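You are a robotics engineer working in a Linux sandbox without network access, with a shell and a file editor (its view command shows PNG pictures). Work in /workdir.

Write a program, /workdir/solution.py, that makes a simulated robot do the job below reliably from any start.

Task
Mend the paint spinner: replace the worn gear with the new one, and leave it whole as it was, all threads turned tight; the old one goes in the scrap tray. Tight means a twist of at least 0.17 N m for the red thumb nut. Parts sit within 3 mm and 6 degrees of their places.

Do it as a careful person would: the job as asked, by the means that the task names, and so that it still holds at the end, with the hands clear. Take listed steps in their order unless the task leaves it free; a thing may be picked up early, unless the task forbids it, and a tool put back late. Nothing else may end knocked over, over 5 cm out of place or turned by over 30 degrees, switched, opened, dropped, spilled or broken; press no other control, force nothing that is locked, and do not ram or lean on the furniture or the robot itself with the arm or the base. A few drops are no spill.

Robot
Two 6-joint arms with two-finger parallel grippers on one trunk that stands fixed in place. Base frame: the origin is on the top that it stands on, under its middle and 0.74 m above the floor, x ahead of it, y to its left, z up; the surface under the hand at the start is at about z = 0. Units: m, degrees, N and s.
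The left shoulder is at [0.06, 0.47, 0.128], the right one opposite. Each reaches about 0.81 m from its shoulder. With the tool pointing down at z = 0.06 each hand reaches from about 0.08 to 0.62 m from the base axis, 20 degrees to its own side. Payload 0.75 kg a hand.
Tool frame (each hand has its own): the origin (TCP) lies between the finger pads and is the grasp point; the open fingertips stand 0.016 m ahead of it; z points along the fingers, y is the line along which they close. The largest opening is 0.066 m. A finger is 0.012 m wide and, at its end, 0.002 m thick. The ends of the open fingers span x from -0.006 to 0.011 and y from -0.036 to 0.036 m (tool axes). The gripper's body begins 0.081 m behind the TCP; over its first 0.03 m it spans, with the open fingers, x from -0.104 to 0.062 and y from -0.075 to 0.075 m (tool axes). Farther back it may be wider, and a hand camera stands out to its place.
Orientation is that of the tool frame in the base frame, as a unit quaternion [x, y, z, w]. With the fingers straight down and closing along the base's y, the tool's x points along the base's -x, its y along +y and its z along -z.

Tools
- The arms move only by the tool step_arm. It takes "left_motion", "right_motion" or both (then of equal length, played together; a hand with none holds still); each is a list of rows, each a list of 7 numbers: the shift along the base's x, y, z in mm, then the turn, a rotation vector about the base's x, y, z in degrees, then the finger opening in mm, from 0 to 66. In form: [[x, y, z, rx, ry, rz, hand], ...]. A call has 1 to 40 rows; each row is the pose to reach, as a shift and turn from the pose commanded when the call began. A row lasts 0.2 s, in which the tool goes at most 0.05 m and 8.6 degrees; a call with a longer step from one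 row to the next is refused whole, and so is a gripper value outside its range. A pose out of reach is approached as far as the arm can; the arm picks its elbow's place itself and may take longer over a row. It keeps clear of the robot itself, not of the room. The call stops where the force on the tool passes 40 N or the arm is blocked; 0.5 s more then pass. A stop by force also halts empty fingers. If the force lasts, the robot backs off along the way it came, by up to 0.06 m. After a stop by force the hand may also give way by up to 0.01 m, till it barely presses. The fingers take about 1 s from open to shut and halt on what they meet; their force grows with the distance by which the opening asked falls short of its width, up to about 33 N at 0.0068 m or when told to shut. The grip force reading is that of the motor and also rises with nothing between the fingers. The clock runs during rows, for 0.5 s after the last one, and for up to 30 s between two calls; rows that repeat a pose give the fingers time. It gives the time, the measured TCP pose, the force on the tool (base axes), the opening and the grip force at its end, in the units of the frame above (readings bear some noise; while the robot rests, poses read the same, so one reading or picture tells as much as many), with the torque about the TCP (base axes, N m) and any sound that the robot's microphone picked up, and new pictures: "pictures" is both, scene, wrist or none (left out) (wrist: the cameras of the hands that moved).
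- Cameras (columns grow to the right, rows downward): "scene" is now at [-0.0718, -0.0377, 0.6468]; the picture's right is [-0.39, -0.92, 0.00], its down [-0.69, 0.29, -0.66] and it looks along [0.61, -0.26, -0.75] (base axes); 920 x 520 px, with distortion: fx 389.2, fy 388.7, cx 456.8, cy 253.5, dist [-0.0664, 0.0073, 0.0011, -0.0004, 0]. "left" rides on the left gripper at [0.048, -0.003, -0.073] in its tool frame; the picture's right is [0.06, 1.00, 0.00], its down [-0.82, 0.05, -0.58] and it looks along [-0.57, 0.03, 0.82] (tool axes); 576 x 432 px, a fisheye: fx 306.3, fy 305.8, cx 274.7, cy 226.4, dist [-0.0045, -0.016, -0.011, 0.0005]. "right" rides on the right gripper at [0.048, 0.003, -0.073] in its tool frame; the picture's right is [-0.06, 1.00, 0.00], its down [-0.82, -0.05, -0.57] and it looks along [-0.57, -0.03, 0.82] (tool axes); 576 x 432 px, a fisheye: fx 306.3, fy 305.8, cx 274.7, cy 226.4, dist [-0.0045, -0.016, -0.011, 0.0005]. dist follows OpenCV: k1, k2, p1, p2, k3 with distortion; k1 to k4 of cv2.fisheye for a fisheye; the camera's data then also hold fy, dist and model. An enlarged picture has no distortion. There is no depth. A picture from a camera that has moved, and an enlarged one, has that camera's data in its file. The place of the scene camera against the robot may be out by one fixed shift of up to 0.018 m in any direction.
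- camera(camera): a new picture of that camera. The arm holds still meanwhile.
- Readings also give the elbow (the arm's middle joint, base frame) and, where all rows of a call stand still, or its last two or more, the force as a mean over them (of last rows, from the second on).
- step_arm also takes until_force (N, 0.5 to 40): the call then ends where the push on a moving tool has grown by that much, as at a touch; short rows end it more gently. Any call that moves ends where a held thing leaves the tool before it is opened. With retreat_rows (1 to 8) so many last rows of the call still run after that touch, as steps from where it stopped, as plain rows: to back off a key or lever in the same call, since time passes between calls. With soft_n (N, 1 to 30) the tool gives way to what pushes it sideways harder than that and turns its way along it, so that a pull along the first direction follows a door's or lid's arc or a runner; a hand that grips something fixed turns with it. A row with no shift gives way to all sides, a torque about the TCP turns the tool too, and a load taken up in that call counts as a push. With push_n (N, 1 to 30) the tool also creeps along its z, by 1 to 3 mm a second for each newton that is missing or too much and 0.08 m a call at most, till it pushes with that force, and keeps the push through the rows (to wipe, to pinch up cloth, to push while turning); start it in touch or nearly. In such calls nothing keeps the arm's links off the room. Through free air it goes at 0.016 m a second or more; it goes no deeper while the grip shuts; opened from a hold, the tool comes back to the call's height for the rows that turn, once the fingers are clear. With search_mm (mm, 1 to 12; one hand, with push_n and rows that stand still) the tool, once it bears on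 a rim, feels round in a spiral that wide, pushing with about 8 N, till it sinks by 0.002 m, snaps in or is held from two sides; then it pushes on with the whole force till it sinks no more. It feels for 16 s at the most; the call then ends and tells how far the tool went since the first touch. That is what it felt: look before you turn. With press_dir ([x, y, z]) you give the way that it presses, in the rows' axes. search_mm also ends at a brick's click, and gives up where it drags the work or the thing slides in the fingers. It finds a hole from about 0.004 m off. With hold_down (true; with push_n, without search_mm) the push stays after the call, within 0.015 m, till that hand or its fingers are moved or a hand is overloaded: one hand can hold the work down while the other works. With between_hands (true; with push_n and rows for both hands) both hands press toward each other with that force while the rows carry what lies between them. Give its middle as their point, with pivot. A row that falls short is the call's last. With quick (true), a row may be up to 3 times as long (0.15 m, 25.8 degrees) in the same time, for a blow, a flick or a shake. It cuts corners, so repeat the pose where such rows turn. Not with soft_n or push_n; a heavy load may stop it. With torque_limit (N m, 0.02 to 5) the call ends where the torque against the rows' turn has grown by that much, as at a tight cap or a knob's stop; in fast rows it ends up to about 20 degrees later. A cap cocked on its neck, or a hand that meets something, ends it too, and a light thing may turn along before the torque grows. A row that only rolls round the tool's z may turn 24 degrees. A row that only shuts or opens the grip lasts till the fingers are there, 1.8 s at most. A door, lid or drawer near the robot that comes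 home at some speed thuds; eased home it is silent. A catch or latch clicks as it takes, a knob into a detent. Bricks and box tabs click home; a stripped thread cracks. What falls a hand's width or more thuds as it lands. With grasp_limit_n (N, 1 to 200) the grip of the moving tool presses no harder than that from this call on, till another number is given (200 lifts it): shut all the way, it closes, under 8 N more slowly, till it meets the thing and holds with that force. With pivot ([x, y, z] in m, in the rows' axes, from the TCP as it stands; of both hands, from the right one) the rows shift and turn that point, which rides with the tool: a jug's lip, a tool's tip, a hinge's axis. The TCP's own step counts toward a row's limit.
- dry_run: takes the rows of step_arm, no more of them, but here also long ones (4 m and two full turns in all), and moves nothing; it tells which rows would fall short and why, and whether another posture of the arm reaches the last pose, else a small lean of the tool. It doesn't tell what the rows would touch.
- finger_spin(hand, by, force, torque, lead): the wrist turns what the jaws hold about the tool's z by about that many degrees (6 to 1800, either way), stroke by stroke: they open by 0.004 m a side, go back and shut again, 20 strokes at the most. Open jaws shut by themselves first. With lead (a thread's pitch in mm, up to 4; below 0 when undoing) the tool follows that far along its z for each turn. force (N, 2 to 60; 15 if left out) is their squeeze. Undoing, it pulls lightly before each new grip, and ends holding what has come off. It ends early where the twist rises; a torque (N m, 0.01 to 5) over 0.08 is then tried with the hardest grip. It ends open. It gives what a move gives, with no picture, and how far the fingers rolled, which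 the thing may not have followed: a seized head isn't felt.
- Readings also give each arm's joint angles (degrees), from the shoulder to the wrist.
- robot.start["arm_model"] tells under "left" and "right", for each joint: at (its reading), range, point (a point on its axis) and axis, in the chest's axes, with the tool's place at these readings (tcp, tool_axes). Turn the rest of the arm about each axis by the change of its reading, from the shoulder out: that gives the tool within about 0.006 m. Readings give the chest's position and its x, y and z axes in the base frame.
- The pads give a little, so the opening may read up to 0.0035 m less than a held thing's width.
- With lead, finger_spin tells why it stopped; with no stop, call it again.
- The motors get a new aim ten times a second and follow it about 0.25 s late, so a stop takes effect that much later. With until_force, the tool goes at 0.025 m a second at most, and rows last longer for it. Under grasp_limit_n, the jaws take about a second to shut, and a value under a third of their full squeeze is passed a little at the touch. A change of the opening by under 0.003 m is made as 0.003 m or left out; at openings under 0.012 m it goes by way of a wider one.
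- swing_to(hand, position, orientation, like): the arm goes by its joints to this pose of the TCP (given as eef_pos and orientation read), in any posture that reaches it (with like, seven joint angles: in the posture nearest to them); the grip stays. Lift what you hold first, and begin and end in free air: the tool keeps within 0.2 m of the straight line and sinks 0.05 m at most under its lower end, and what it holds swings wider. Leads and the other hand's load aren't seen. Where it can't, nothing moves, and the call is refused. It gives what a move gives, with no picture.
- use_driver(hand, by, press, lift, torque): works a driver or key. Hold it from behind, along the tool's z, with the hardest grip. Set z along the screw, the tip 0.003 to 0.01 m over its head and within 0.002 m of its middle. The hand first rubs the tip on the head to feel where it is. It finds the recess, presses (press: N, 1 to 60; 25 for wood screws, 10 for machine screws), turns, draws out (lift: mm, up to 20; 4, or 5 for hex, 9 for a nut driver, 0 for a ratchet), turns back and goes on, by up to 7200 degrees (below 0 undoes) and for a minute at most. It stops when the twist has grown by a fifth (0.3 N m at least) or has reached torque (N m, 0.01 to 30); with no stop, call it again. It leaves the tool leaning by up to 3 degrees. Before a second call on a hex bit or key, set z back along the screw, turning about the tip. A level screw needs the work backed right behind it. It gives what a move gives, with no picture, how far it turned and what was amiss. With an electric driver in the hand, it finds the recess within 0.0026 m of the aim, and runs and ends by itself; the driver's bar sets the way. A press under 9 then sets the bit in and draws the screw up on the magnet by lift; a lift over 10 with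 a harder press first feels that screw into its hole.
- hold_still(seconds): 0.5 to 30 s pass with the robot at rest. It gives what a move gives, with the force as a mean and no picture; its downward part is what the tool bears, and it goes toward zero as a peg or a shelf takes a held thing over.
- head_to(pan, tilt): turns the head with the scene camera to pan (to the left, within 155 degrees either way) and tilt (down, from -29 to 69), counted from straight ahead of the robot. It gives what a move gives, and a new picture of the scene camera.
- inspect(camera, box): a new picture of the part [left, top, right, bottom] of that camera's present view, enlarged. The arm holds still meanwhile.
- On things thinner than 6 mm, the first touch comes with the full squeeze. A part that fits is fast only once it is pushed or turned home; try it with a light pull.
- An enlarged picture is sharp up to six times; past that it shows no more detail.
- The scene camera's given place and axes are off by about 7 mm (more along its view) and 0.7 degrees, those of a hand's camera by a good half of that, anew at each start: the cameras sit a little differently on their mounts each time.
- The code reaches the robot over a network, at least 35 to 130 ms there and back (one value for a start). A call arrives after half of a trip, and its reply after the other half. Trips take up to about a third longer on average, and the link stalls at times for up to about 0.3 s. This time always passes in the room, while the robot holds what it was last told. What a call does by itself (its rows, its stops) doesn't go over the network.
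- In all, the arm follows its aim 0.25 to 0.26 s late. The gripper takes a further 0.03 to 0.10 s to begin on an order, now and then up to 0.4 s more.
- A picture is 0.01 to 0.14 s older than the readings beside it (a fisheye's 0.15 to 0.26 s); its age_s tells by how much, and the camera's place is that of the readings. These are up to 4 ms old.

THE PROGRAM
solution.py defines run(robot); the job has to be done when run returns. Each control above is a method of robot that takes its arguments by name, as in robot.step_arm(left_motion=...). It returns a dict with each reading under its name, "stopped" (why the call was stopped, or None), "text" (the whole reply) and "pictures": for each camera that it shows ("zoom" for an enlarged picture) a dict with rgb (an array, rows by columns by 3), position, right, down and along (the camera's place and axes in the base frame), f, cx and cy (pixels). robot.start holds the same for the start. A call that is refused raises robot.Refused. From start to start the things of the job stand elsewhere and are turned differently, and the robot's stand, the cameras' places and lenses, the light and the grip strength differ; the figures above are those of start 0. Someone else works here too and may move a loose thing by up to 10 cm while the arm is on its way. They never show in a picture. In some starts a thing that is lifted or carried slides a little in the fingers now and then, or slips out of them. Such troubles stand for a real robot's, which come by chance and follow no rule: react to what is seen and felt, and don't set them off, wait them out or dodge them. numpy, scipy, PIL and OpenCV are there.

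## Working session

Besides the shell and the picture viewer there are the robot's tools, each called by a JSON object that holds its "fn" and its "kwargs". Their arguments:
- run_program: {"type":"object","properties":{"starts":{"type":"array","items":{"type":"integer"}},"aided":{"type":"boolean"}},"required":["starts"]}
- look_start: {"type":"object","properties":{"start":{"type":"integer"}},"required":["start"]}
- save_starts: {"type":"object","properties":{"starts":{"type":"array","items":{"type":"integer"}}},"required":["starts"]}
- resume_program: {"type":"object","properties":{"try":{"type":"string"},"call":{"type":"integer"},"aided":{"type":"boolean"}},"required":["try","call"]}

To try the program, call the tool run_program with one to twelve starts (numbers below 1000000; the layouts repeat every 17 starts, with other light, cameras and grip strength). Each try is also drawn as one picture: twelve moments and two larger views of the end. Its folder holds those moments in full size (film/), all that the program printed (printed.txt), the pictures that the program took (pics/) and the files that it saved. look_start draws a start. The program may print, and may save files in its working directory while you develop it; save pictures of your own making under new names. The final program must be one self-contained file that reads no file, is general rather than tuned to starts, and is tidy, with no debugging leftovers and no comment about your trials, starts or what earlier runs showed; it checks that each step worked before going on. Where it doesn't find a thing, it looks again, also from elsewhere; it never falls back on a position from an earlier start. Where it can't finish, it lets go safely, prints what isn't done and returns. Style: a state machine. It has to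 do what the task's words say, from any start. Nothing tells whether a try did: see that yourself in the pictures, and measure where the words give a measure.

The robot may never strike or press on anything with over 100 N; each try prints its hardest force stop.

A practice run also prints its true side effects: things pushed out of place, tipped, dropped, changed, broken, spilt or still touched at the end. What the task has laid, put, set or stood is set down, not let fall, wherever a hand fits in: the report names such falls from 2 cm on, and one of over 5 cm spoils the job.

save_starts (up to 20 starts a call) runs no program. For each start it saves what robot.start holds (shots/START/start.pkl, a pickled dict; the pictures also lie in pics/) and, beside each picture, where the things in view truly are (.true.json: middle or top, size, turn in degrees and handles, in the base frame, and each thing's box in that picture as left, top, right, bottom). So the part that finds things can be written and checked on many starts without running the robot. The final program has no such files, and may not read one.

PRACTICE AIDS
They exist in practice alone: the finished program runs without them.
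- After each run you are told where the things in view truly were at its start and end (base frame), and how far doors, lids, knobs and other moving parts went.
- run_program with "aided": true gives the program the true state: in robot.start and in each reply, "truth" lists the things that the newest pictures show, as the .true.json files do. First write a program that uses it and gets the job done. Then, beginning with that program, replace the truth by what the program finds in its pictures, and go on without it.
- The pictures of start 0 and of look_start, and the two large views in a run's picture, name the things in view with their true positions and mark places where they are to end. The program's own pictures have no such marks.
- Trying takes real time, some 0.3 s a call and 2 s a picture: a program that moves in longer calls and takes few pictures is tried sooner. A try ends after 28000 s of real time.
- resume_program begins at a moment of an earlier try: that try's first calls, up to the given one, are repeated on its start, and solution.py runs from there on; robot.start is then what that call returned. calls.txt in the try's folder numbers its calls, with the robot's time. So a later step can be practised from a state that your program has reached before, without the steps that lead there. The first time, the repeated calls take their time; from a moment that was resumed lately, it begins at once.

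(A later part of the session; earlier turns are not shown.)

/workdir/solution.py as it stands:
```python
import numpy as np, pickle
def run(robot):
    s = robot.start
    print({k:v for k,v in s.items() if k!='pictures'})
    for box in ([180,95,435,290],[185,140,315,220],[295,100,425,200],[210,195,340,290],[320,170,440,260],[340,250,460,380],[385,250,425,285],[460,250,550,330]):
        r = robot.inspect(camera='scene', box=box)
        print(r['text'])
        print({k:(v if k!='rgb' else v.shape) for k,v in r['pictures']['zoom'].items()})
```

View /workdir/runs/002_start0/pics/001_zoom.png

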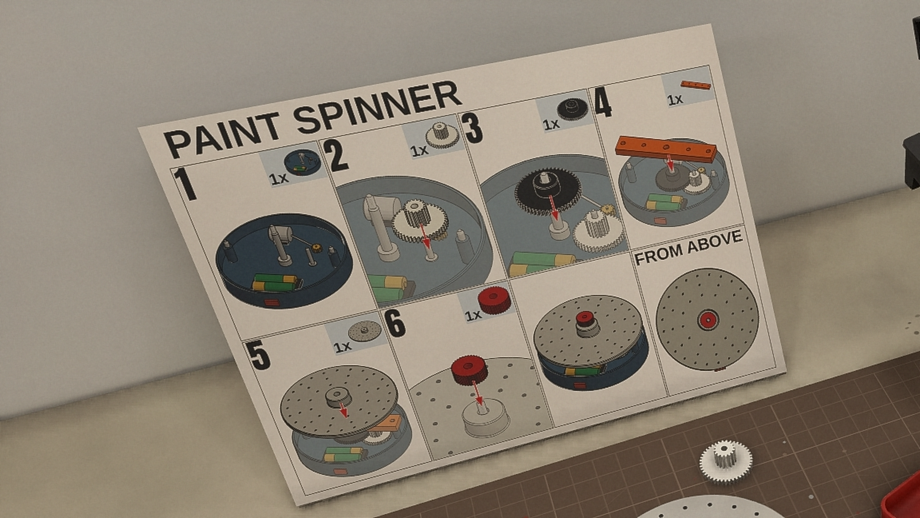

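View /workdir/runs/002_start0/pics/002_zoom.png

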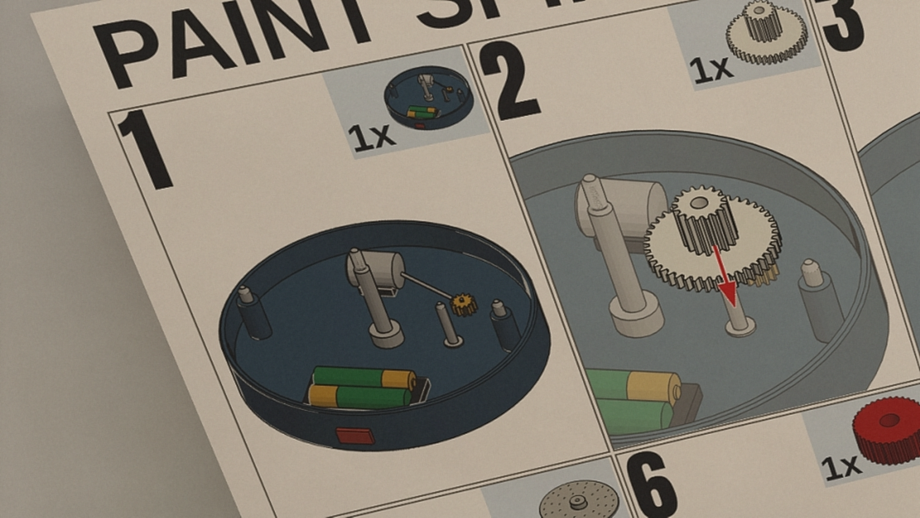

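View /workdir/runs/002_start0/pics/003_zoom.png

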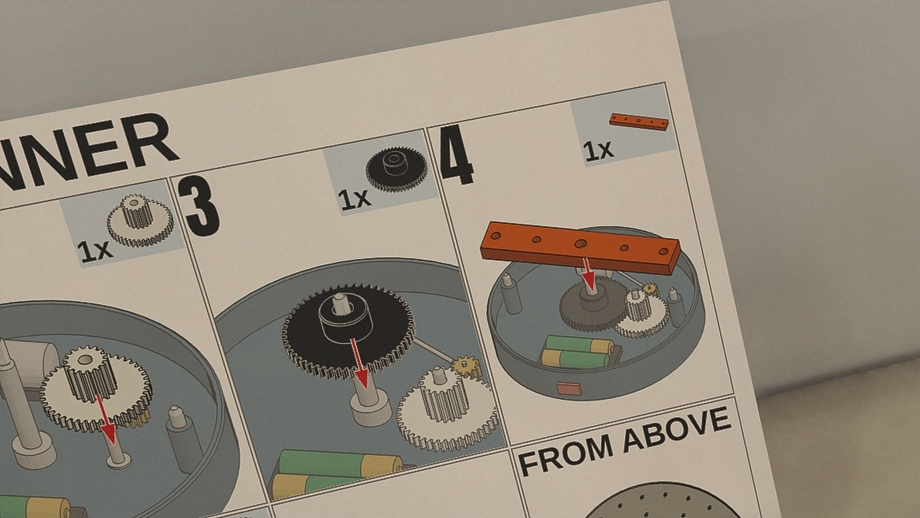

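View /workdir/runs/002_start0/pics/004_zoom.png

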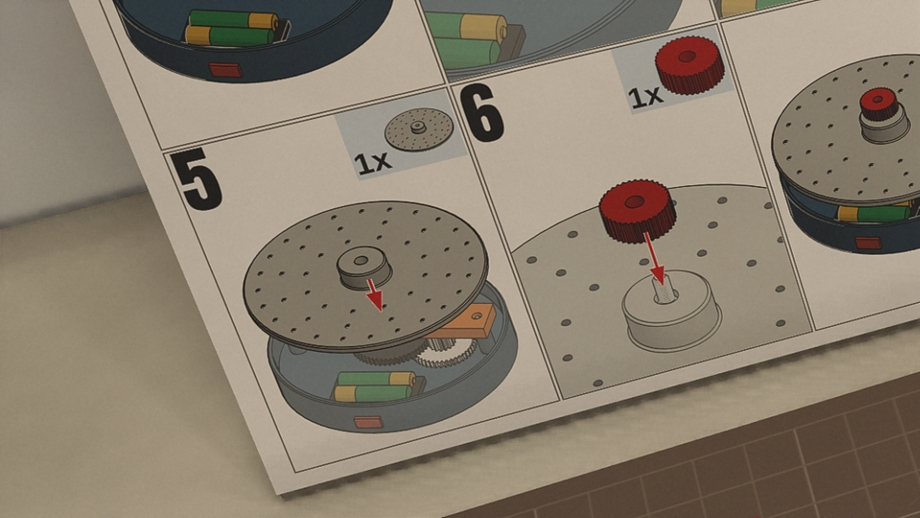

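View /workdir/runs/002_start0/pics/006_zoom.png

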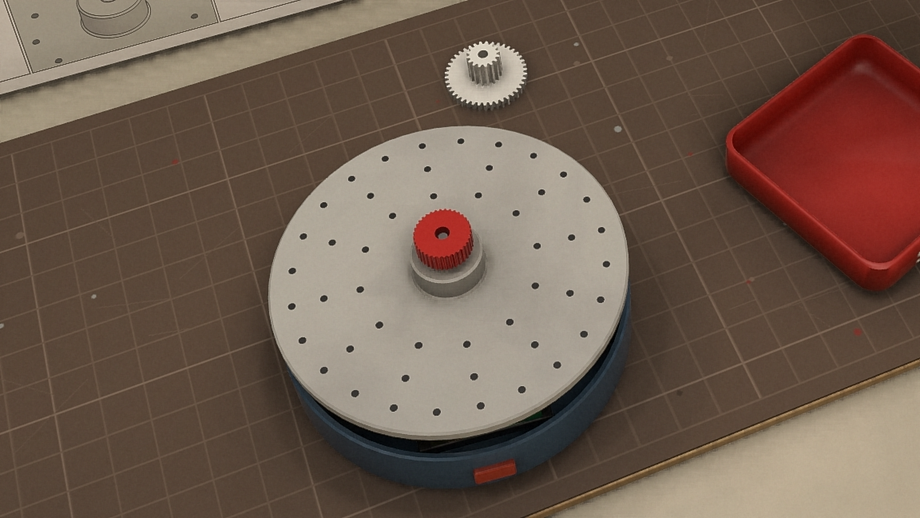

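View /workdir/runs/002_start0/pics/007_zoom.png

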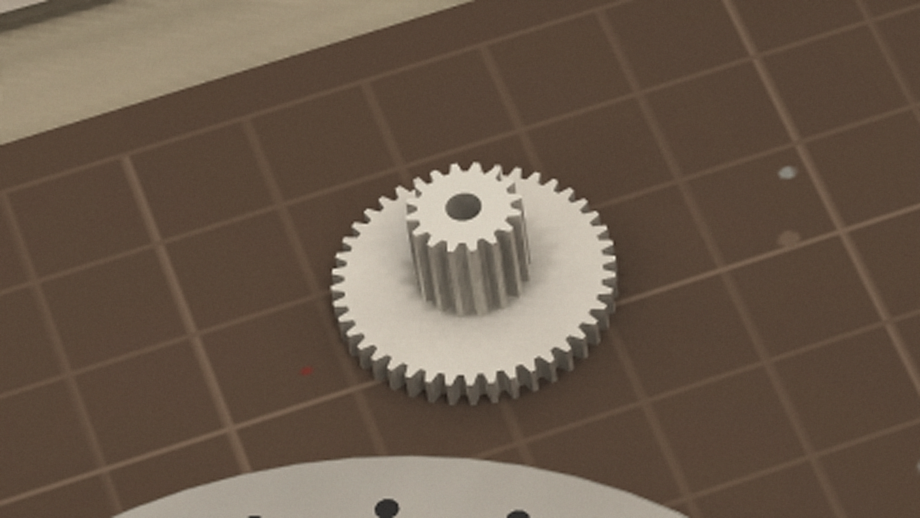

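```bash
cd /workdir; cat > tools_sheet.py <<'EOF'
import sys, numpy as np, cv2
def sheet(files, out, cols=3, scale=1.0):
    ims=[cv2.imread(f) for f in files]
    h=max(i.shape[0] for i in ims); w=max(i.shape[1] for i in ims)
    rows=(len(ims)+cols-1)//cols
    S=np.zeros((rows*h,cols*w,3),np.uint8)
    for k,(i,f) in enumerate(zip(ims,files)):
        i=i.copy()
        cv2.putText(i,'/'.join(f.split('/')[-3:]).replace('pics/',''),(5,18),0,0.55,(0,255,255),1)
        S[(k//cols)*h:(k//cols)*h+i.shape[0],(k%cols)*w:(k%cols)*w+i.shape[1]]=i
    S=cv2.resize(S,None,fx=scale,fy=scale,interpolation=cv2.INTER_AREA)
    cv2.imwrite(out,S)
if __name__=='__main__':
    sheet(sys.argv[4:],sys.argv[1],int(sys.argv[2]),float(sys.argv[3]))
EOF
mkdir -p view
python tools_sheet.py view/s1.png 3 0.7 $(for i in 0 1 2 3 4 5 6 7 8; do echo shots/$i/pics/000_scene.png; done)
python tools_sheet.py view/s2.png 3 0.7 $(for i in 9 10 11 12 13 14 15 16; do echo shots/$i/pics/000_scene.png; done)
python - <<'EOF'
import pickle, json
for i in range(17):
    s=pickle.load(open(f'shots/{i}/start.pkl','rb'))
    t=json.load(open(f'shots/{i}/pics/000_scene.true.json'))
    print(i, s['left_eef_pos'], s['right_eef_pos'], s['head pan, tilt'], s['pictures']['scene']['position'], s['arm_model']['left']['point'][1], s['chest position'])
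    for th in t['things']:
        print('    ',th['name'], th.get('centre',th.get('top')), th['size'], th['yaw'], th.get('foot_top_z'))
EOF
```

```text
0 [0.3952, 0.4681, 0.2317] [0.3412, -0.3246, 0.2391] [-23.1, 48.4] [-0.0718 -0.0377  0.6468] [0.06, 0.47, 0.0] [-0.0001, 0.0, 0.1279]
     paint spinner base [0.298, -0.077, 0.049] [0.16, 0.16, 0.081] -97.0 [0.008, 0.089]
     new gear [0.44, -0.135, 0.019] [0.042, 0.042, 0.021] -151.0 [0.008, 0.029]
     grey platter [0.298, -0.077, 0.068] [0.16, 0.16, 0.02] -97.0 [0.058, 0.078]
     red thumb nut [0.298, -0.077, 0.085] [0.025, 0.025, 0.014] -97.0 [0.078, 0.092]
     spinner scrap [0.303, -0.295, 0.012] [0.104, 0.104] -70.0 None
     scrap tray [0.303, -0.295, 0.021] [0.11, 0.11, 0.026] -70.0 [0.008, 0.034]
     brown work board [0.35, -0.132, 0.004] [0.76, 0.3, 0.008] -90.0 [0.0, 0.008]
     leaflet [0.627, -0.014, 0.133] [0.42, 0.193, 0.265] -92.0 [0.0, 0.265]
1 [0.2806, 0.0675, 0.2708] [0.3072, -0.1739, 0.2705] [-26.5, 57.6] [-0.0854 -0.0372  0.6323] [0.06, 0.47, 0.0] [0.0, -0.0, 0.1279]
     paint spinner base [0.408, -0.03, 0.049] [0.16, 0.16, 0.081] -80.0 [0.008, 0.089]
     new gear [0.396, -0.226, 0.019] [0.042, 0.042, 0.021] -151.0 [0.008, 0.029]
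     grey platter [0.408, -0.03, 0.068] [0.16, 0.16, 0.02] -80.0 [0.058, 0.078]
     red thumb nut [0.408, -0.03, 0.085] [0.025, 0.025, 0.014] -80.0 [0.078, 0.092]
     spinner scrap [0.371, -0.323, 0.012] [0.104, 0.104] -90.0 None
     scrap tray [0.371, -0.323, 0.021] [0.11, 0.11, 0.026] -90.0 [0.008, 0.034]
     brown work board [0.353, -0.048, 0.004] [0.76, 0.3, 0.008] -90.0 [0.0, 0.008]
     leaflet [0.629, -0.127, 0.133] [0.42, 0.193, 0.265] -91.0 [0.0, 0.265]
2 [0.2874, 0.0146, 0.2358] [0.3204, -0.269, 0.273] [-15.1, 55.8] [-0.0771 -0.0224  0.6349] [0.06, 0.47, 0.0] [0.0001, -0.0001, 0.1279]
     paint spinner base [0.308, -0.048, 0.049] [0.16, 0.16, 0.081] -76.0 [0.008, 0.089]
     new gear [0.458, -0.072, 0.019] [0.042, 0.042, 0.021] -5.0 [0.008, 0.029]
     grey platter [0.308, -0.048, 0.068] [0.16, 0.16, 0.02] -76.0 [0.058, 0.078]
     red thumb nut [0.308, -0.048, 0.085] [0.025, 0.025, 0.014] -76.0 [0.078, 0.092]
     spinner scrap [0.275, -0.3, 0.012] [0.104, 0.104] 49.0 None
     brown work board [0.338, -0.069, 0.004] [0.76, 0.3, 0.008] -90.0 [0.0, 0.008]
     scrap tray [0.275, -0.3, 0.021] [0.11, 0.11, 0.026] 49.0 [0.008, 0.034]
     leaflet [0.622, -0.102, 0.133] [0.42, 0.193, 0.265] -88.0 [0.0, 0.265]
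3 [0.3498, 0.0483, 0.236] [0.3556, -0.2817, 0.2731] [3.2, 60.0] [-0.0804  0.0044  0.6288] [0.06, 0.47, 0.0] [-0.0, -0.0001, 0.1278]
     paint spinner base [0.397, -0.027, 0.049] [0.16, 0.16, 0.081] -92.0 [0.008, 0.089]
     new gear [0.4, -0.162, 0.019] [0.042, 0.042, 0.021] -78.0 [0.008, 0.029]
     grey platter [0.397, -0.027, 0.068] [0.16, 0.16, 0.02] -92.0 [0.058, 0.078]
     red thumb nut [0.397, -0.027, 0.085] [0.025, 0.025, 0.014] -92.0 [0.078, 0.092]
     spinner scrap [0.37, -0.279, 0.012] [0.104, 0.104] -88.0 None
     brown work board [0.342, -0.005, 0.004] [0.76, 0.3, 0.008] -88.0 [0.0, 0.008]
     scrap tray [0.37, -0.279, 0.021] [0.11, 0.11, 0.026] -88.0 [0.008, 0.034]
     leaflet [0.621, -0.047, 0.133] [0.42, 0.193, 0.265] -90.0 [0.0, 0.265]
4 [0.2875, 0.0136, 0.2357] [0.3137, -0.277, 0.2949] [-9.5, 50.8] [-0.0685 -0.0153  0.6428] [0.06, 0.47, 0.0] [-0.0002, -0.0, 0.1279]
     paint spinner base [0.334, -0.03, 0.049] [0.16, 0.16, 0.081] -90.0 [0.008, 0.089]
     new gear [0.38, -0.195, 0.019] [0.042, 0.042, 0.021] 74.0 [0.008, 0.029]
     grey platter [0.334, -0.03, 0.068] [0.16, 0.16, 0.02] -90.0 [0.058, 0.078]
     red thumb nut [0.334, -0.03, 0.085] [0.025, 0.025, 0.014] -90.0 [0.078, 0.092]
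     spinner scrap [0.345, -0.384, 0.012] [0.104, 0.104] -91.0 None
     brown work board [0.331, -0.109, 0.004] [0.76, 0.3, 0.008] -91.0 [0.0, 0.008]
     scrap tray [0.345, -0.384, 0.021] [0.11, 0.11, 0.026] -91.0 [0.008, 0.034]
     leaflet [0.608, 0.017, 0.133] [0.42, 0.193, 0.265] -91.0 [0.0, 0.265]
5 [0.2871, 0.0218, 0.2362] [0.3282, -0.3675, 0.2787] [-30.5, 56.2] [-0.0863 -0.0434  0.6345] [0.06, 0.47, 0.0] [-0.0001, 0.0001, 0.128]
     paint spinner base [0.324, -0.063, 0.049] [0.16, 0.16, 0.081] -41.0 [0.008, 0.089]
     new gear [0.406, -0.258, 0.019] [0.042, 0.042, 0.021] -73.0 [0.008, 0.029]
     grey platter [0.324, -0.063, 0.068] [0.16, 0.16, 0.02] -41.0 [0.058, 0.078]
     red thumb nut [0.324, -0.063, 0.085] [0.025, 0.025, 0.014] -41.0 [0.078, 0.092]
     spinner scrap [0.353, -0.366, 0.012] [0.104, 0.104] -90.0 None
     brown work board [0.331, -0.091, 0.004] [0.76, 0.3, 0.008] -90.0 [0.0, 0.008]
     scrap tray [0.353, -0.366, 0.021] [0.11, 0.11, 0.026] -90.0 [0.008, 0.034]
     leaflet [0.624, -0.039, 0.133] [0.42, 0.193, 0.265] -89.0 [0.0, 0.265]
6 [0.3392, 0.0979, 0.2365] [0.2769, -0.2205, 0.3107] [-12.6, 61.0] [-0.0837 -0.0171  0.6275] [0.06, 0.47, 0.0] [-0.0001, -0.0, 0.1279]
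     paint spinner base [0.277, -0.009, 0.049] [0.16, 0.16, 0.081] -58.0 [0.008, 0.089]
     new gear [0.416, -0.181, 0.019] [0.042, 0.042, 0.021] -28.0 [0.008, 0.029]
     grey platter [0.277, -0.009, 0.068] [0.16, 0.16, 0.02] -58.0 [0.058, 0.078]
     red thumb nut [0.277, -0.009, 0.085] [0.025, 0.025, 0.014] -58.0 [0.078, 0.092]
     spinner scrap [0.36, -0.306, 0.012] [0.104, 0.104] -88.0 None
     brown work board [0.332, -0.032, 0.004] [0.76, 0.3, 0.008] -88.0 [0.0, 0.008]
     scrap tray [0.36, -0.306, 0.021] [0.11, 0.11, 0.026] -88.0 [0.008, 0.034]
     leaflet [0.62, -0.07, 0.133] [0.42, 0.193, 0.265] -91.0 [0.0, 0.265]
7 [0.3328, 0.1199, 0.2694] [0.3212, -0.1455, 0.238] [-23.7, 59.1] [-0.0857 -0.0326  0.6302] [0.06, 0.47, 0.0] [0.0001, -0.0001, 0.128]
     paint spinner base [0.361, 0.034, 0.049] [0.16, 0.16, 0.081] -102.0 [0.008, 0.089]
     new gear [0.402, -0.108, 0.019] [0.042, 0.042, 0.021] -93.0 [0.008, 0.029]
     grey platter [0.361, 0.034, 0.068] [0.16, 0.16, 0.02] -102.0 [0.058, 0.078]
     red thumb nut [0.361, 0.034, 0.085] [0.025, 0.025, 0.014] -102.0 [0.078, 0.092]
     spinner scrap [0.273, -0.184, 0.012] [0.104, 0.104] 11.0 None
     scrap tray [0.273, -0.184, 0.021] [0.11, 0.11, 0.026] 11.0 [0.008, 0.034]
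     brown work board [0.337, -0.05, 0.004] [0.76, 0.3, 0.008] -92.0 [0.0, 0.008]
     leaflet [0.631, -0.05, 0.133] [0.42, 0.193, 0.265] -90.0 [0.0, 0.265]
8 [0.2871, 0.0243, 0.2358] [0.3151, -0.3117, 0.3086] [-33.9, 58.5] [-0.092  -0.0458  0.6311] [0.06, 0.47, 0.0] [-0.0001, 0.0, 0.128]
     paint spinner base [0.308, -0.044, 0.049] [0.16, 0.16, 0.081] -92.0 [0.008, 0.089]
     new gear [0.435, -0.018, 0.019] [0.042, 0.042, 0.021] 69.0 [0.008, 0.029]
     grey platter [0.308, -0.044, 0.068] [0.16, 0.16, 0.02] -92.0 [0.058, 0.078]
     red thumb nut [0.308, -0.044, 0.085] [0.025, 0.025, 0.014] -92.0 [0.078, 0.092]
     spinner scrap [0.335, -0.288, 0.012] [0.104, 0.104] -36.0 None
     brown work board [0.349, -0.055, 0.004] [0.76, 0.3, 0.008] -89.0 [0.0, 0.008]
     scrap tray [0.335, -0.288, 0.021] [0.11, 0.11, 0.026] -36.0 [0.008, 0.034]
     leaflet [0.617, -0.047, 0.133] [0.42, 0.193, 0.265] -90.0 [0.0, 0.265]
9 [0.3172, 0.1563, 0.2376] [0.2696, -0.1013, 0.286] [-25.1, 55.8] [-0.0821 -0.0366  0.6351] [0.06, 0.47, 0.0] [-0.0, 0.0, 0.128]
     paint spinner base [0.377, 0.034, 0.049] [0.16, 0.16, 0.081] -76.0 [0.008, 0.089]
     new gear [0.352, -0.132, 0.019] [0.042, 0.042, 0.021] 94.0 [0.008, 0.029]
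     grey platter [0.377, 0.034, 0.068] [0.16, 0.16, 0.02] -76.0 [0.058, 0.078]
     red thumb nut [0.377, 0.034, 0.085] [0.025, 0.025, 0.014] -76.0 [0.078, 0.092]
     spinner scrap [0.249, -0.232, 0.012] [0.104, 0.104] -21.0 None
     brown work board [0.328, -0.039, 0.004] [0.76, 0.3, 0.008] -94.0 [0.0, 0.008]
     scrap tray [0.249, -0.232, 0.021] [0.11, 0.11, 0.026] -21.0 [0.008, 0.034]
     leaflet [0.617, -0.047, 0.133] [0.42, 0.193, 0.265] -90.0 [0.0, 0.265]
10 [0.3943, 0.4699, 0.202] [0.3463, -0.43, 0.3293] [-25.6, 56.1] [-0.0829 -0.0369  0.6344] [0.06, 0.47, 0.0] [-0.0001, -0.0, 0.1281]
     paint spinner base [0.271, -0.068, 0.049] [0.16, 0.16, 0.081] -88.0 [0.008, 0.089]
     new gear [0.429, -0.192, 0.019] [0.042, 0.042, 0.021] -115.0 [0.008, 0.029]
     orange gear bridge [0.271, -0.068, 0.053] [0.146, 0.028, 0.01] -88.0 [0.048, 0.058]
     grey platter [0.271, -0.068, 0.068] [0.16, 0.16, 0.02] -88.0 [0.058, 0.078]
     red thumb nut [0.271, -0.068, 0.085] [0.025, 0.025, 0.014] -88.0 [0.078, 0.092]
     spinner scrap [0.363, -0.376, 0.012] [0.104, 0.104] -87.0 None
     scrap tray [0.363, -0.376, 0.021] [0.11, 0.11, 0.026] -87.0 [0.008, 0.034]
11 [0.2809, 0.07, 0.2855] [0.3174, -0.1538, 0.2378] [-26.8, 55.2] [-0.0825 -0.0392  0.6359] [0.06, 0.47, 0.0] [0.0, 0.0, 0.128]
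     paint spinner base [0.361, 0.011, 0.049] [0.16, 0.16, 0.081] -115.0 [0.008, 0.089]
     new gear [0.336, -0.131, 0.019] [0.042, 0.042, 0.021] 173.0 [0.008, 0.029]
     grey platter [0.361, 0.011, 0.068] [0.16, 0.16, 0.02] -115.0 [0.058, 0.078]
     red thumb nut [0.361, 0.011, 0.085] [0.025, 0.025, 0.014] -115.0 [0.078, 0.092]
     spinner scrap [0.304, -0.275, 0.012] [0.104, 0.104] 174.0 None
     scrap tray [0.304, -0.275, 0.021] [0.11, 0.11, 0.026] 174.0 [0.008, 0.034]
     brown work board [0.347, -0.029, 0.004] [0.76, 0.3, 0.008] -91.0 [0.0, 0.008]
     leaflet [0.624, -0.05, 0.133] [0.42, 0.193, 0.265] -92.0 [0.0, 0.265]
12 [0.2865, 0.0326, 0.2624] [0.3667, -0.3588, 0.239] [-12.5, 56.7] [-0.0774 -0.0182  0.6335] [0.06, 0.47, 0.0] [-0.0001, 0.0001, 0.1282]
     paint spinner base [0.301, -0.031, 0.049] [0.16, 0.16, 0.081] -61.0 [0.008, 0.089]
     new gear [0.338, -0.251, 0.019] [0.042, 0.042, 0.021] -6.0 [0.008, 0.029]
     orange gear bridge [0.301, -0.031, 0.053] [0.146, 0.028, 0.01] -61.0 [0.048, 0.058]
     grey platter [0.301, -0.031, 0.068] [0.16, 0.16, 0.02] -61.0 [0.058, 0.078]
     red thumb nut [0.301, -0.031, 0.085] [0.025, 0.025, 0.014] -61.0 [0.078, 0.092]
     worn gear [0.317, -0.06, 0.036] [0.042, 0.042, 0.021] -61.0 [0.025, 0.046]
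     spinner scrap [0.348, -0.362, 0.012] [0.104, 0.104] -89.0 None
     scrap tray [0.348, -0.362, 0.021] [0.11, 0.11, 0.026] -89.0 [0.008, 0.034]
     brown work board [0.325, -0.088, 0.004] [0.76, 0.3, 0.008] -89.0 [0.0, 0.008]
     leaflet [0.606, -0.089, 0.133] [0.42, 0.193, 0.265] -89.0 [0.0, 0.265]
13 [0.289, 0.0101, 0.2393] [0.2789, -0.2184, 0.3243] [-2.5, 64.4] [-0.0874 -0.0032  0.623 ] [0.06, 0.47, 0.0] [0.0001, 0.0, 0.1282]
     paint spinner base [0.378, -0.043, 0.049] [0.16, 0.16, 0.081] -103.0 [0.008, 0.089]
     new gear [0.38, -0.246, 0.019] [0.042, 0.042, 0.021] -66.0 [0.008, 0.029]
     grey platter [0.378, -0.043, 0.068] [0.16, 0.16, 0.02] -103.0 [0.058, 0.078]
     red thumb nut [0.378, -0.043, 0.085] [0.025, 0.025, 0.014] -103.0 [0.078, 0.092]
     spinner scrap [0.356, -0.37, 0.012] [0.104, 0.104] -91.0 None
     brown work board [0.342, -0.095, 0.004] [0.76, 0.3, 0.008] -91.0 [0.0, 0.008]
     scrap tray [0.356, -0.37, 0.021] [0.11, 0.11, 0.026] -91.0 [0.008, 0.034]
     leaflet [0.617, -0.047, 0.133] [0.42, 0.193, 0.265] -90.0 [0.0, 0.265]
14 [0.3472, 0.0638, 0.2361] [0.3026, -0.1823, 0.2796] [-10.2, 55.7] [-0.0753 -0.0152  0.6351] [0.06, 0.47, 0.0] [0.0, 0.0, 0.128]
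     paint spinner base [0.363, -0.027, 0.049] [0.16, 0.16, 0.081] -69.0 [0.008, 0.089]
     new gear [0.356, -0.191, 0.019] [0.042, 0.042, 0.021] 104.0 [0.008, 0.029]
     grey platter [0.363, -0.027, 0.068] [0.16, 0.16, 0.02] -69.0 [0.058, 0.078]
     red thumb nut [0.363, -0.027, 0.085] [0.025, 0.025, 0.014] -69.0 [0.078, 0.092]
     spinner scrap [0.313, -0.328, 0.012] [0.104, 0.104] 4.0 None
     brown work board [0.322, -0.083, 0.004] [0.76, 0.3, 0.008] -87.0 [0.0, 0.008]
     scrap tray [0.313, -0.328, 0.021] [0.11, 0.11, 0.026] 4.0 [0.008, 0.034]
     leaflet [0.617, -0.044, 0.133] [0.42, 0.193, 0.265] -93.0 [0.0, 0.265]
15 [0.3416, 0.0873, 0.236] [0.3455, -0.2348, 0.2385] [-30.1, 67.5] [-0.1015 -0.034   0.6193] [0.06, 0.47, 0.0] [0.0, -0.0, 0.1279]
     paint spinner base [0.305, -0.002, 0.049] [0.16, 0.16, 0.081] -125.0 [0.008, 0.089]
     new gear [0.417, -0.163, 0.019] [0.042, 0.042, 0.021] -171.0 [0.008, 0.029]
     grey platter [0.305, -0.002, 0.068] [0.16, 0.16, 0.02] -125.0 [0.058, 0.078]
     red thumb nut [0.305, -0.002, 0.085] [0.025, 0.025, 0.014] -125.0 [0.078, 0.092]
     spinner scrap [0.347, -0.344, 0.012] [0.104, 0.104] -91.0 None
     scrap tray [0.347, -0.344, 0.021] [0.11, 0.11, 0.026] -91.0 [0.008, 0.034]
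     brown work board [0.331, -0.069, 0.004] [0.76, 0.3, 0.008] -91.0 [0.0, 0.008]
     leaflet [0.62, -0.027, 0.133] [0.42, 0.193, 0.265] -93.0 [0.0, 0.265]
16 [0.3418, 0.0893, 0.2364] [0.3187, -0.1514, 0.2374] [-0.1, 56.6] [-0.0752 -0.      0.6338] [0.06, 0.47, 0.0] [-0.0001, 0.0, 0.128]
     paint spinner base [0.381, 0.01, 0.049] [0.16, 0.16, 0.081] -69.0 [0.008, 0.089]
     new gear [0.332, -0.159, 0.019] [0.042, 0.042, 0.021] -79.0 [0.008, 0.029]
     grey platter [0.381, 0.01, 0.068] [0.16, 0.16, 0.02] -69.0 [0.058, 0.078]
     red thumb nut [0.381, 0.01, 0.085] [0.025, 0.025, 0.014] -69.0 [0.078, 0.092]
     spinner scrap [0.353, -0.276, 0.012] [0.104, 0.104] 118.0 None
     scrap tray [0.353, -0.276, 0.021] [0.11, 0.11, 0.026] 118.0 [0.008, 0.034]
     brown work board [0.345, -0.035, 0.004] [0.76, 0.3, 0.008] -91.0 [0.0, 0.008]
     leaflet [0.63, -0.052, 0.133] [0.42, 0.193, 0.265] -89.0 [0.0, 0.265]
```

View /workdir/view/s1.png

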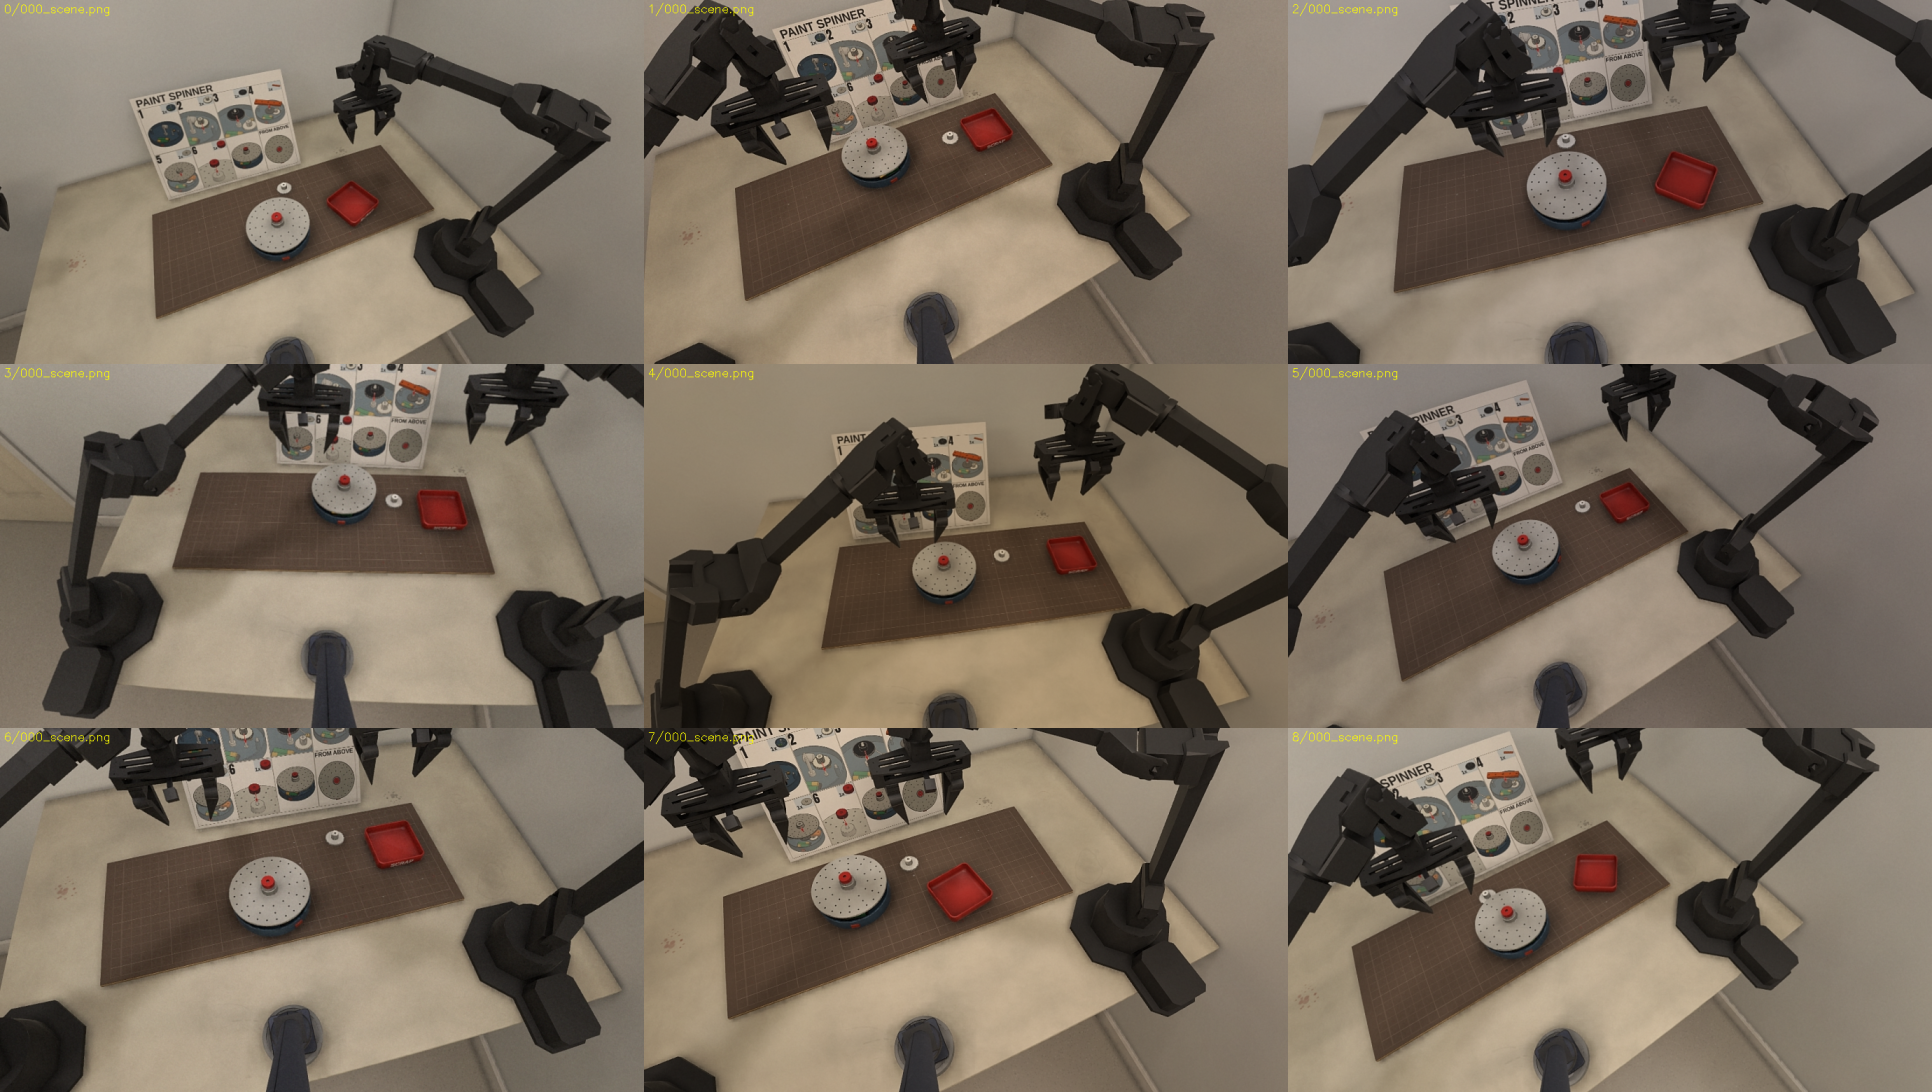

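View /workdir/view/s2.png

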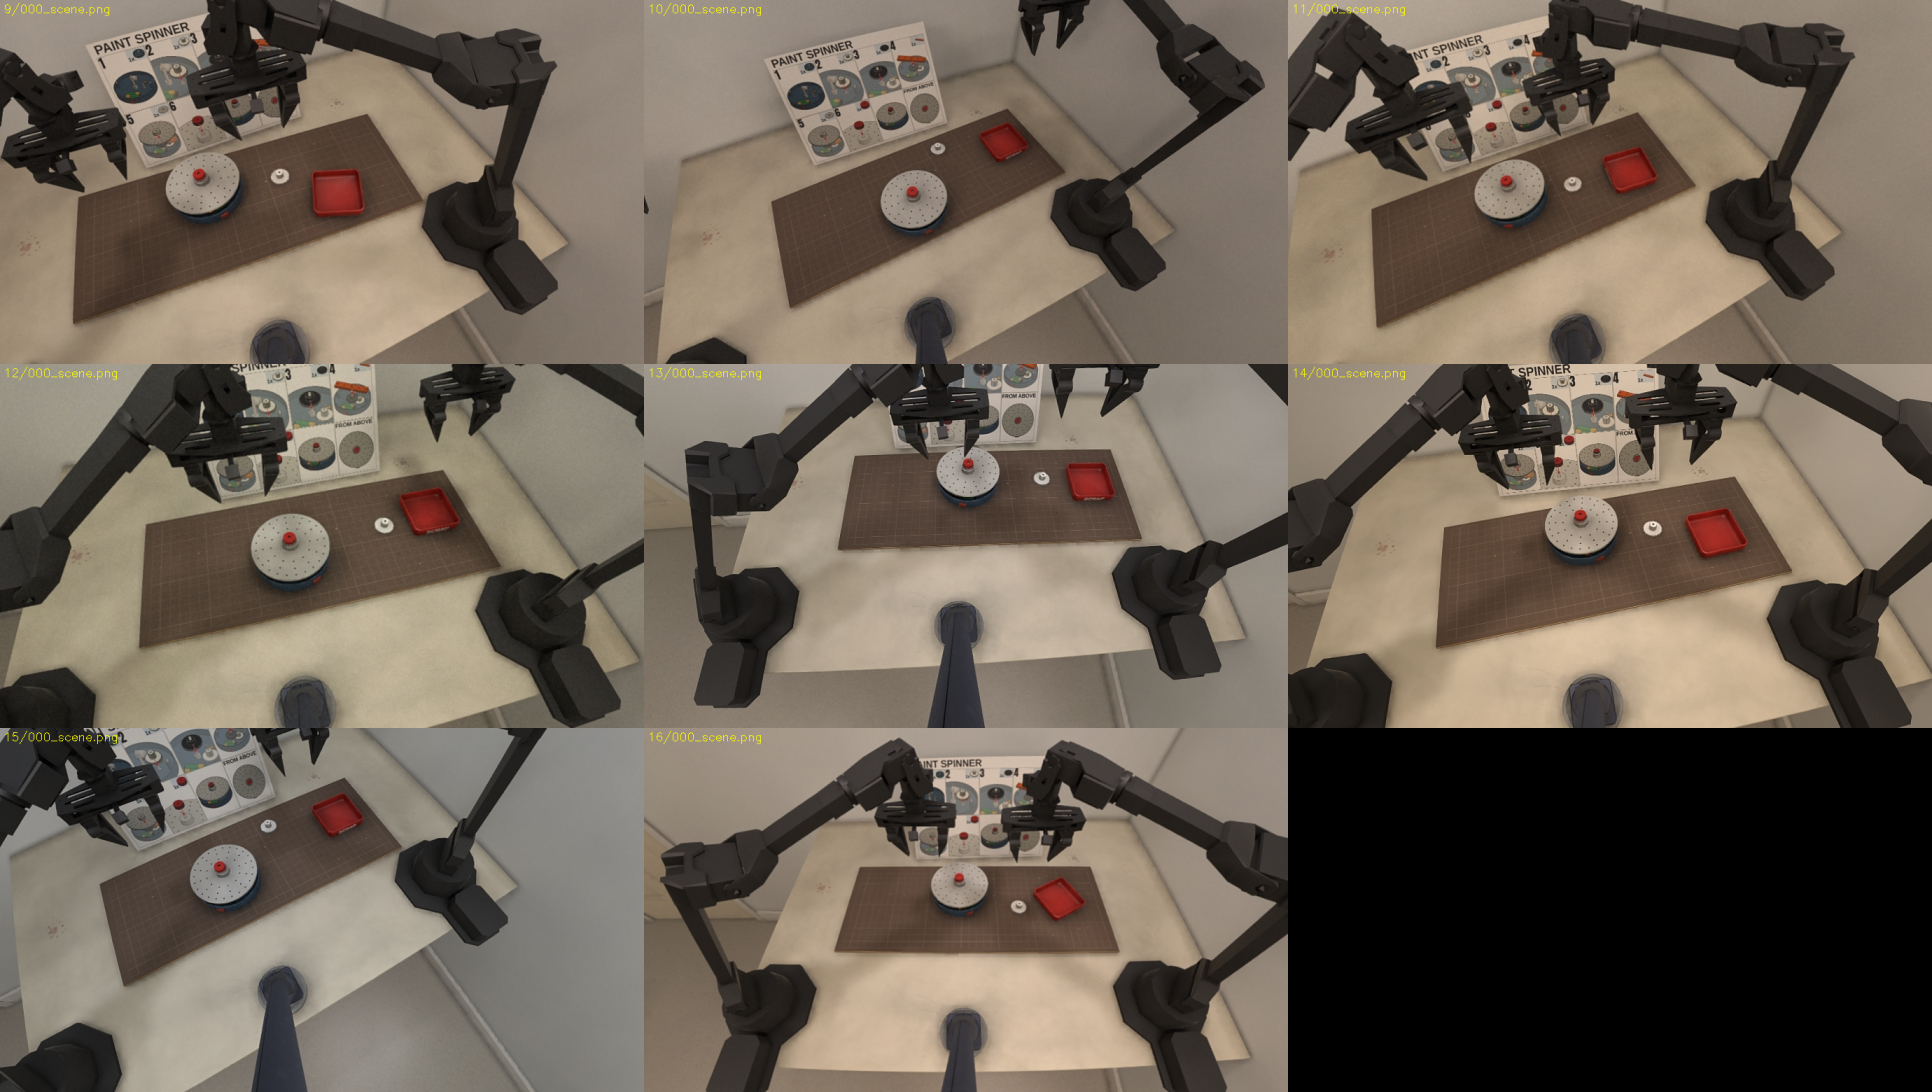

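```bash
cd /workdir; python - <<'EOF'
import json,glob
seen={}
for f in glob.glob('shots/*/pics/*.true.json'):
    for t in json.load(open(f))['things']:
        seen.setdefault(t['name'],(f,t))
for k,v in seen.items(): print(v)
EOF
cat > devlib.py <<'EOF'
import numpy as np, pickle, time
from scipy.spatial.transform import Rotation as Rot
LOG=[]
def down(yaw):
    """tool pointing down with its x along the azimuth yaw"""
    c,s=np.cos(np.radians(yaw)),np.sin(np.radians(yaw))
    return np.array([[c,s,0],[s,-c,0],[0,0,-1.]]).T
class Dev:
    def __init__(s,robot):
        s.r=robot; s.last=robot.start; s.n=0
        s.grip={h:robot.start[h+'_width']*1000 for h in('left','right')}
        s.truth={t['name']:t for t in robot.start.get('truth',[])}
    def call(s,name,tag='',**kw):
        r=getattr(s.r,name)(**kw); s.n+=1
        if 'left_eef_pos' in r: s.last=r
        for t in r.get('truth',[]) or []: s.truth[t['name']]=t
        rec={k:v for k,v in r.items() if k!='pictures'}
        rec['pictures']={c:{k:v for k,v in p.items() if k!='rgb'} for c,p in r.get('pictures',{}).items()}
        rec.update(n=s.n,call=name,tag=tag,kw=kw)
        LOG.append(rec)
        return r
    def pose(s,h):
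        return np.array(s.last[h+'_eef_pos']),Rot.from_quat(s.last[h+'_orientation']).as_matrix()
    def rel(s,h,d=(0,0,0),rv=(0,0,0),grip=None,step=25.,hold=0,tag='',n=None,**kw):
        d=np.array(d,float); rv=np.array(rv,float)
        if grip is not None: s.grip[h]=grip
        n=n or max(1,int(np.ceil(max(np.linalg.norm(d)/step,np.linalg.norm(rv)/8))))
        rows=[list(d*k/n)+list(rv*k/n)+[s.grip[h]] for k in range(1,n+1)]
        rows+= [rows[-1]]*hold
        return s.call('step_arm',tag=tag,**{h+'_motion':[[float(x) for x in r] for r in rows]},**kw)
    def goto(s,h,p,R,it=1,**kw):
        for i in range(it):
            p0,R0=s.pose(h)
            r=s.rel(h,(np.array(p)-p0)*1000,Rot.from_matrix(R@R0.T).as_rotvec(degrees=True),**kw)
            p0,R0=s.pose(h)
            print('goto',h,s.n,'err',np.round((p0-p)*1000,1),np.round(Rot.from_matrix(R0@R.T).as_rotvec(degrees=True),2),r['stopped'],r[h+'_ft_force'],r[h+'_joint angles'])
        return r
    def show(s,h,tag=''):
        r=s.last
        print(tag,s.n,r['clock'],r[h+'_eef_pos'],r[h+'_orientation'],'F',r[h+'_ft_force'],'T',r[h+'_wrist_torque'],'w',r[h+'_width'],r[h+'_gripper_force'],r[h+'_joint angles'],r['stopped'])
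    def save(s):
        pickle.dump(LOG,open('log.pkl','wb'))
EOF
cat > e1.py <<'EOF'
def run(robot):
    D=Dev(robot); h='right'
    b=D.truth['paint spinner base']; c=np.array(b['centre']); yaw=b['yaw']
    R=down(yaw)
    r=D.goto(h,[c[0],c[1],0.2],R,it=3)
    print(r['text'])
    D.call('camera',camera='right')
    D.goto(h,[c[0],c[1],0.13],R,it=4)
    r=D.call('camera',camera='right'); print(r['text'], r.keys())
    D.call('camera',camera='scene')
    r=D.call('inspect',camera='right',box=[180,100,380,250]); print(r['text'])
    for ax in range(3):
        for sg in (1,-1):
            for k in range(8 if sg==1 else 12):
                d=np.zeros(3); d[ax]=sg*1.5
                D.rel(h,d); D.show(h,f'ax{ax} {sg}')
        d=np.zeros(3); d[ax]=6; D.rel(h,d); D.show(h,'back')
    D.rel(h,grip=0,hold=5); D.show(h,'shut')
    D.call('camera',camera='right')
    D.save()
EOF
cat devlib.py e1.py > solution.py
```

```text
('shots/3/pics/000_scene.true.json', {'name': 'paint spinner base', 'centre': [0.397, -0.027, 0.049], 'size': [0.16, 0.16, 0.081], 'yaw': -92.0, 'tilt': 0, 'foot_top_z': [0.008, 0.089], 'box': [446, 165, 535, 230]})
('shots/3/pics/000_scene.true.json', {'name': 'new gear', 'centre': [0.4, -0.162, 0.019], 'size': [0.042, 0.042, 0.021], 'yaw': -78.0, 'tilt': 0, 'foot_top_z': [0.008, 0.029], 'box': [550, 186, 575, 206]})
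('shots/3/pics/000_scene.true.json', {'name': 'grey platter', 'centre': [0.397, -0.027, 0.068], 'size': [0.16, 0.16, 0.02], 'yaw': -92.0, 'tilt': 0, 'foot_top_z': [0.058, 0.078], 'box': [446, 142, 537, 214]})
('shots/3/pics/000_scene.true.json', {'name': 'red thumb nut', 'centre': [0.397, -0.027, 0.085], 'size': [0.025, 0.025, 0.014], 'yaw': -92.0, 'tilt': 0, 'foot_top_z': [0.078, 0.092], 'box': [485, 158, 500, 174]})
('shots/3/pics/000_scene.true.json', {'name': 'spinner scrap', 'top': [0.37, -0.279, 0.012], 'size': [0.104, 0.104], 'yaw': -88.0})
('shots/3/pics/000_scene.true.json', {'name': 'brown work board', 'centre': [0.342, -0.005, 0.004], 'size': [0.76, 0.3, 0.008], 'yaw': -88.0, 'tilt': 0, 'foot_top_z': [0.0, 0.008], 'box': [246, 156, 707, 301]})
('shots/3/pics/000_scene.true.json', {'name': 'scrap tray', 'centre': [0.37, -0.279, 0.021], 'size': [0.11, 0.11, 0.026], 'yaw': -88.0, 'tilt': 0, 'foot_top_z': [0.008, 0.034], 'box': [594, 180, 668, 237]})
('shots/3/pics/000_scene.true.json', {'name': 'leaflet', 'centre': [0.621, -0.047, 0.133], 'size': [0.42, 0.193, 0.265], 'yaw': -90.0, 'tilt': 0, 'foot_top_z': [0.0, 0.265], 'box': [390, -28, 640, 152]})
('shots/10/pics/000_scene.true.json', {'name': 'orange gear bridge', 'centre': [0.271, -0.068, 0.053], 'size': [0.146, 0.028, 0.01], 'yaw': -88.0, 'tilt': 0, 'foot_top_z': [0.048, 0.058]})
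('shots/12/pics/000_scene.true.json', {'name': 'worn gear', 'centre': [0.317, -0.06, 0.036], 'size': [0.042, 0.042, 0.021], 'yaw': -61.0, 'tilt': 0, 'foot_top_z': [0.025, 0.046]})
```

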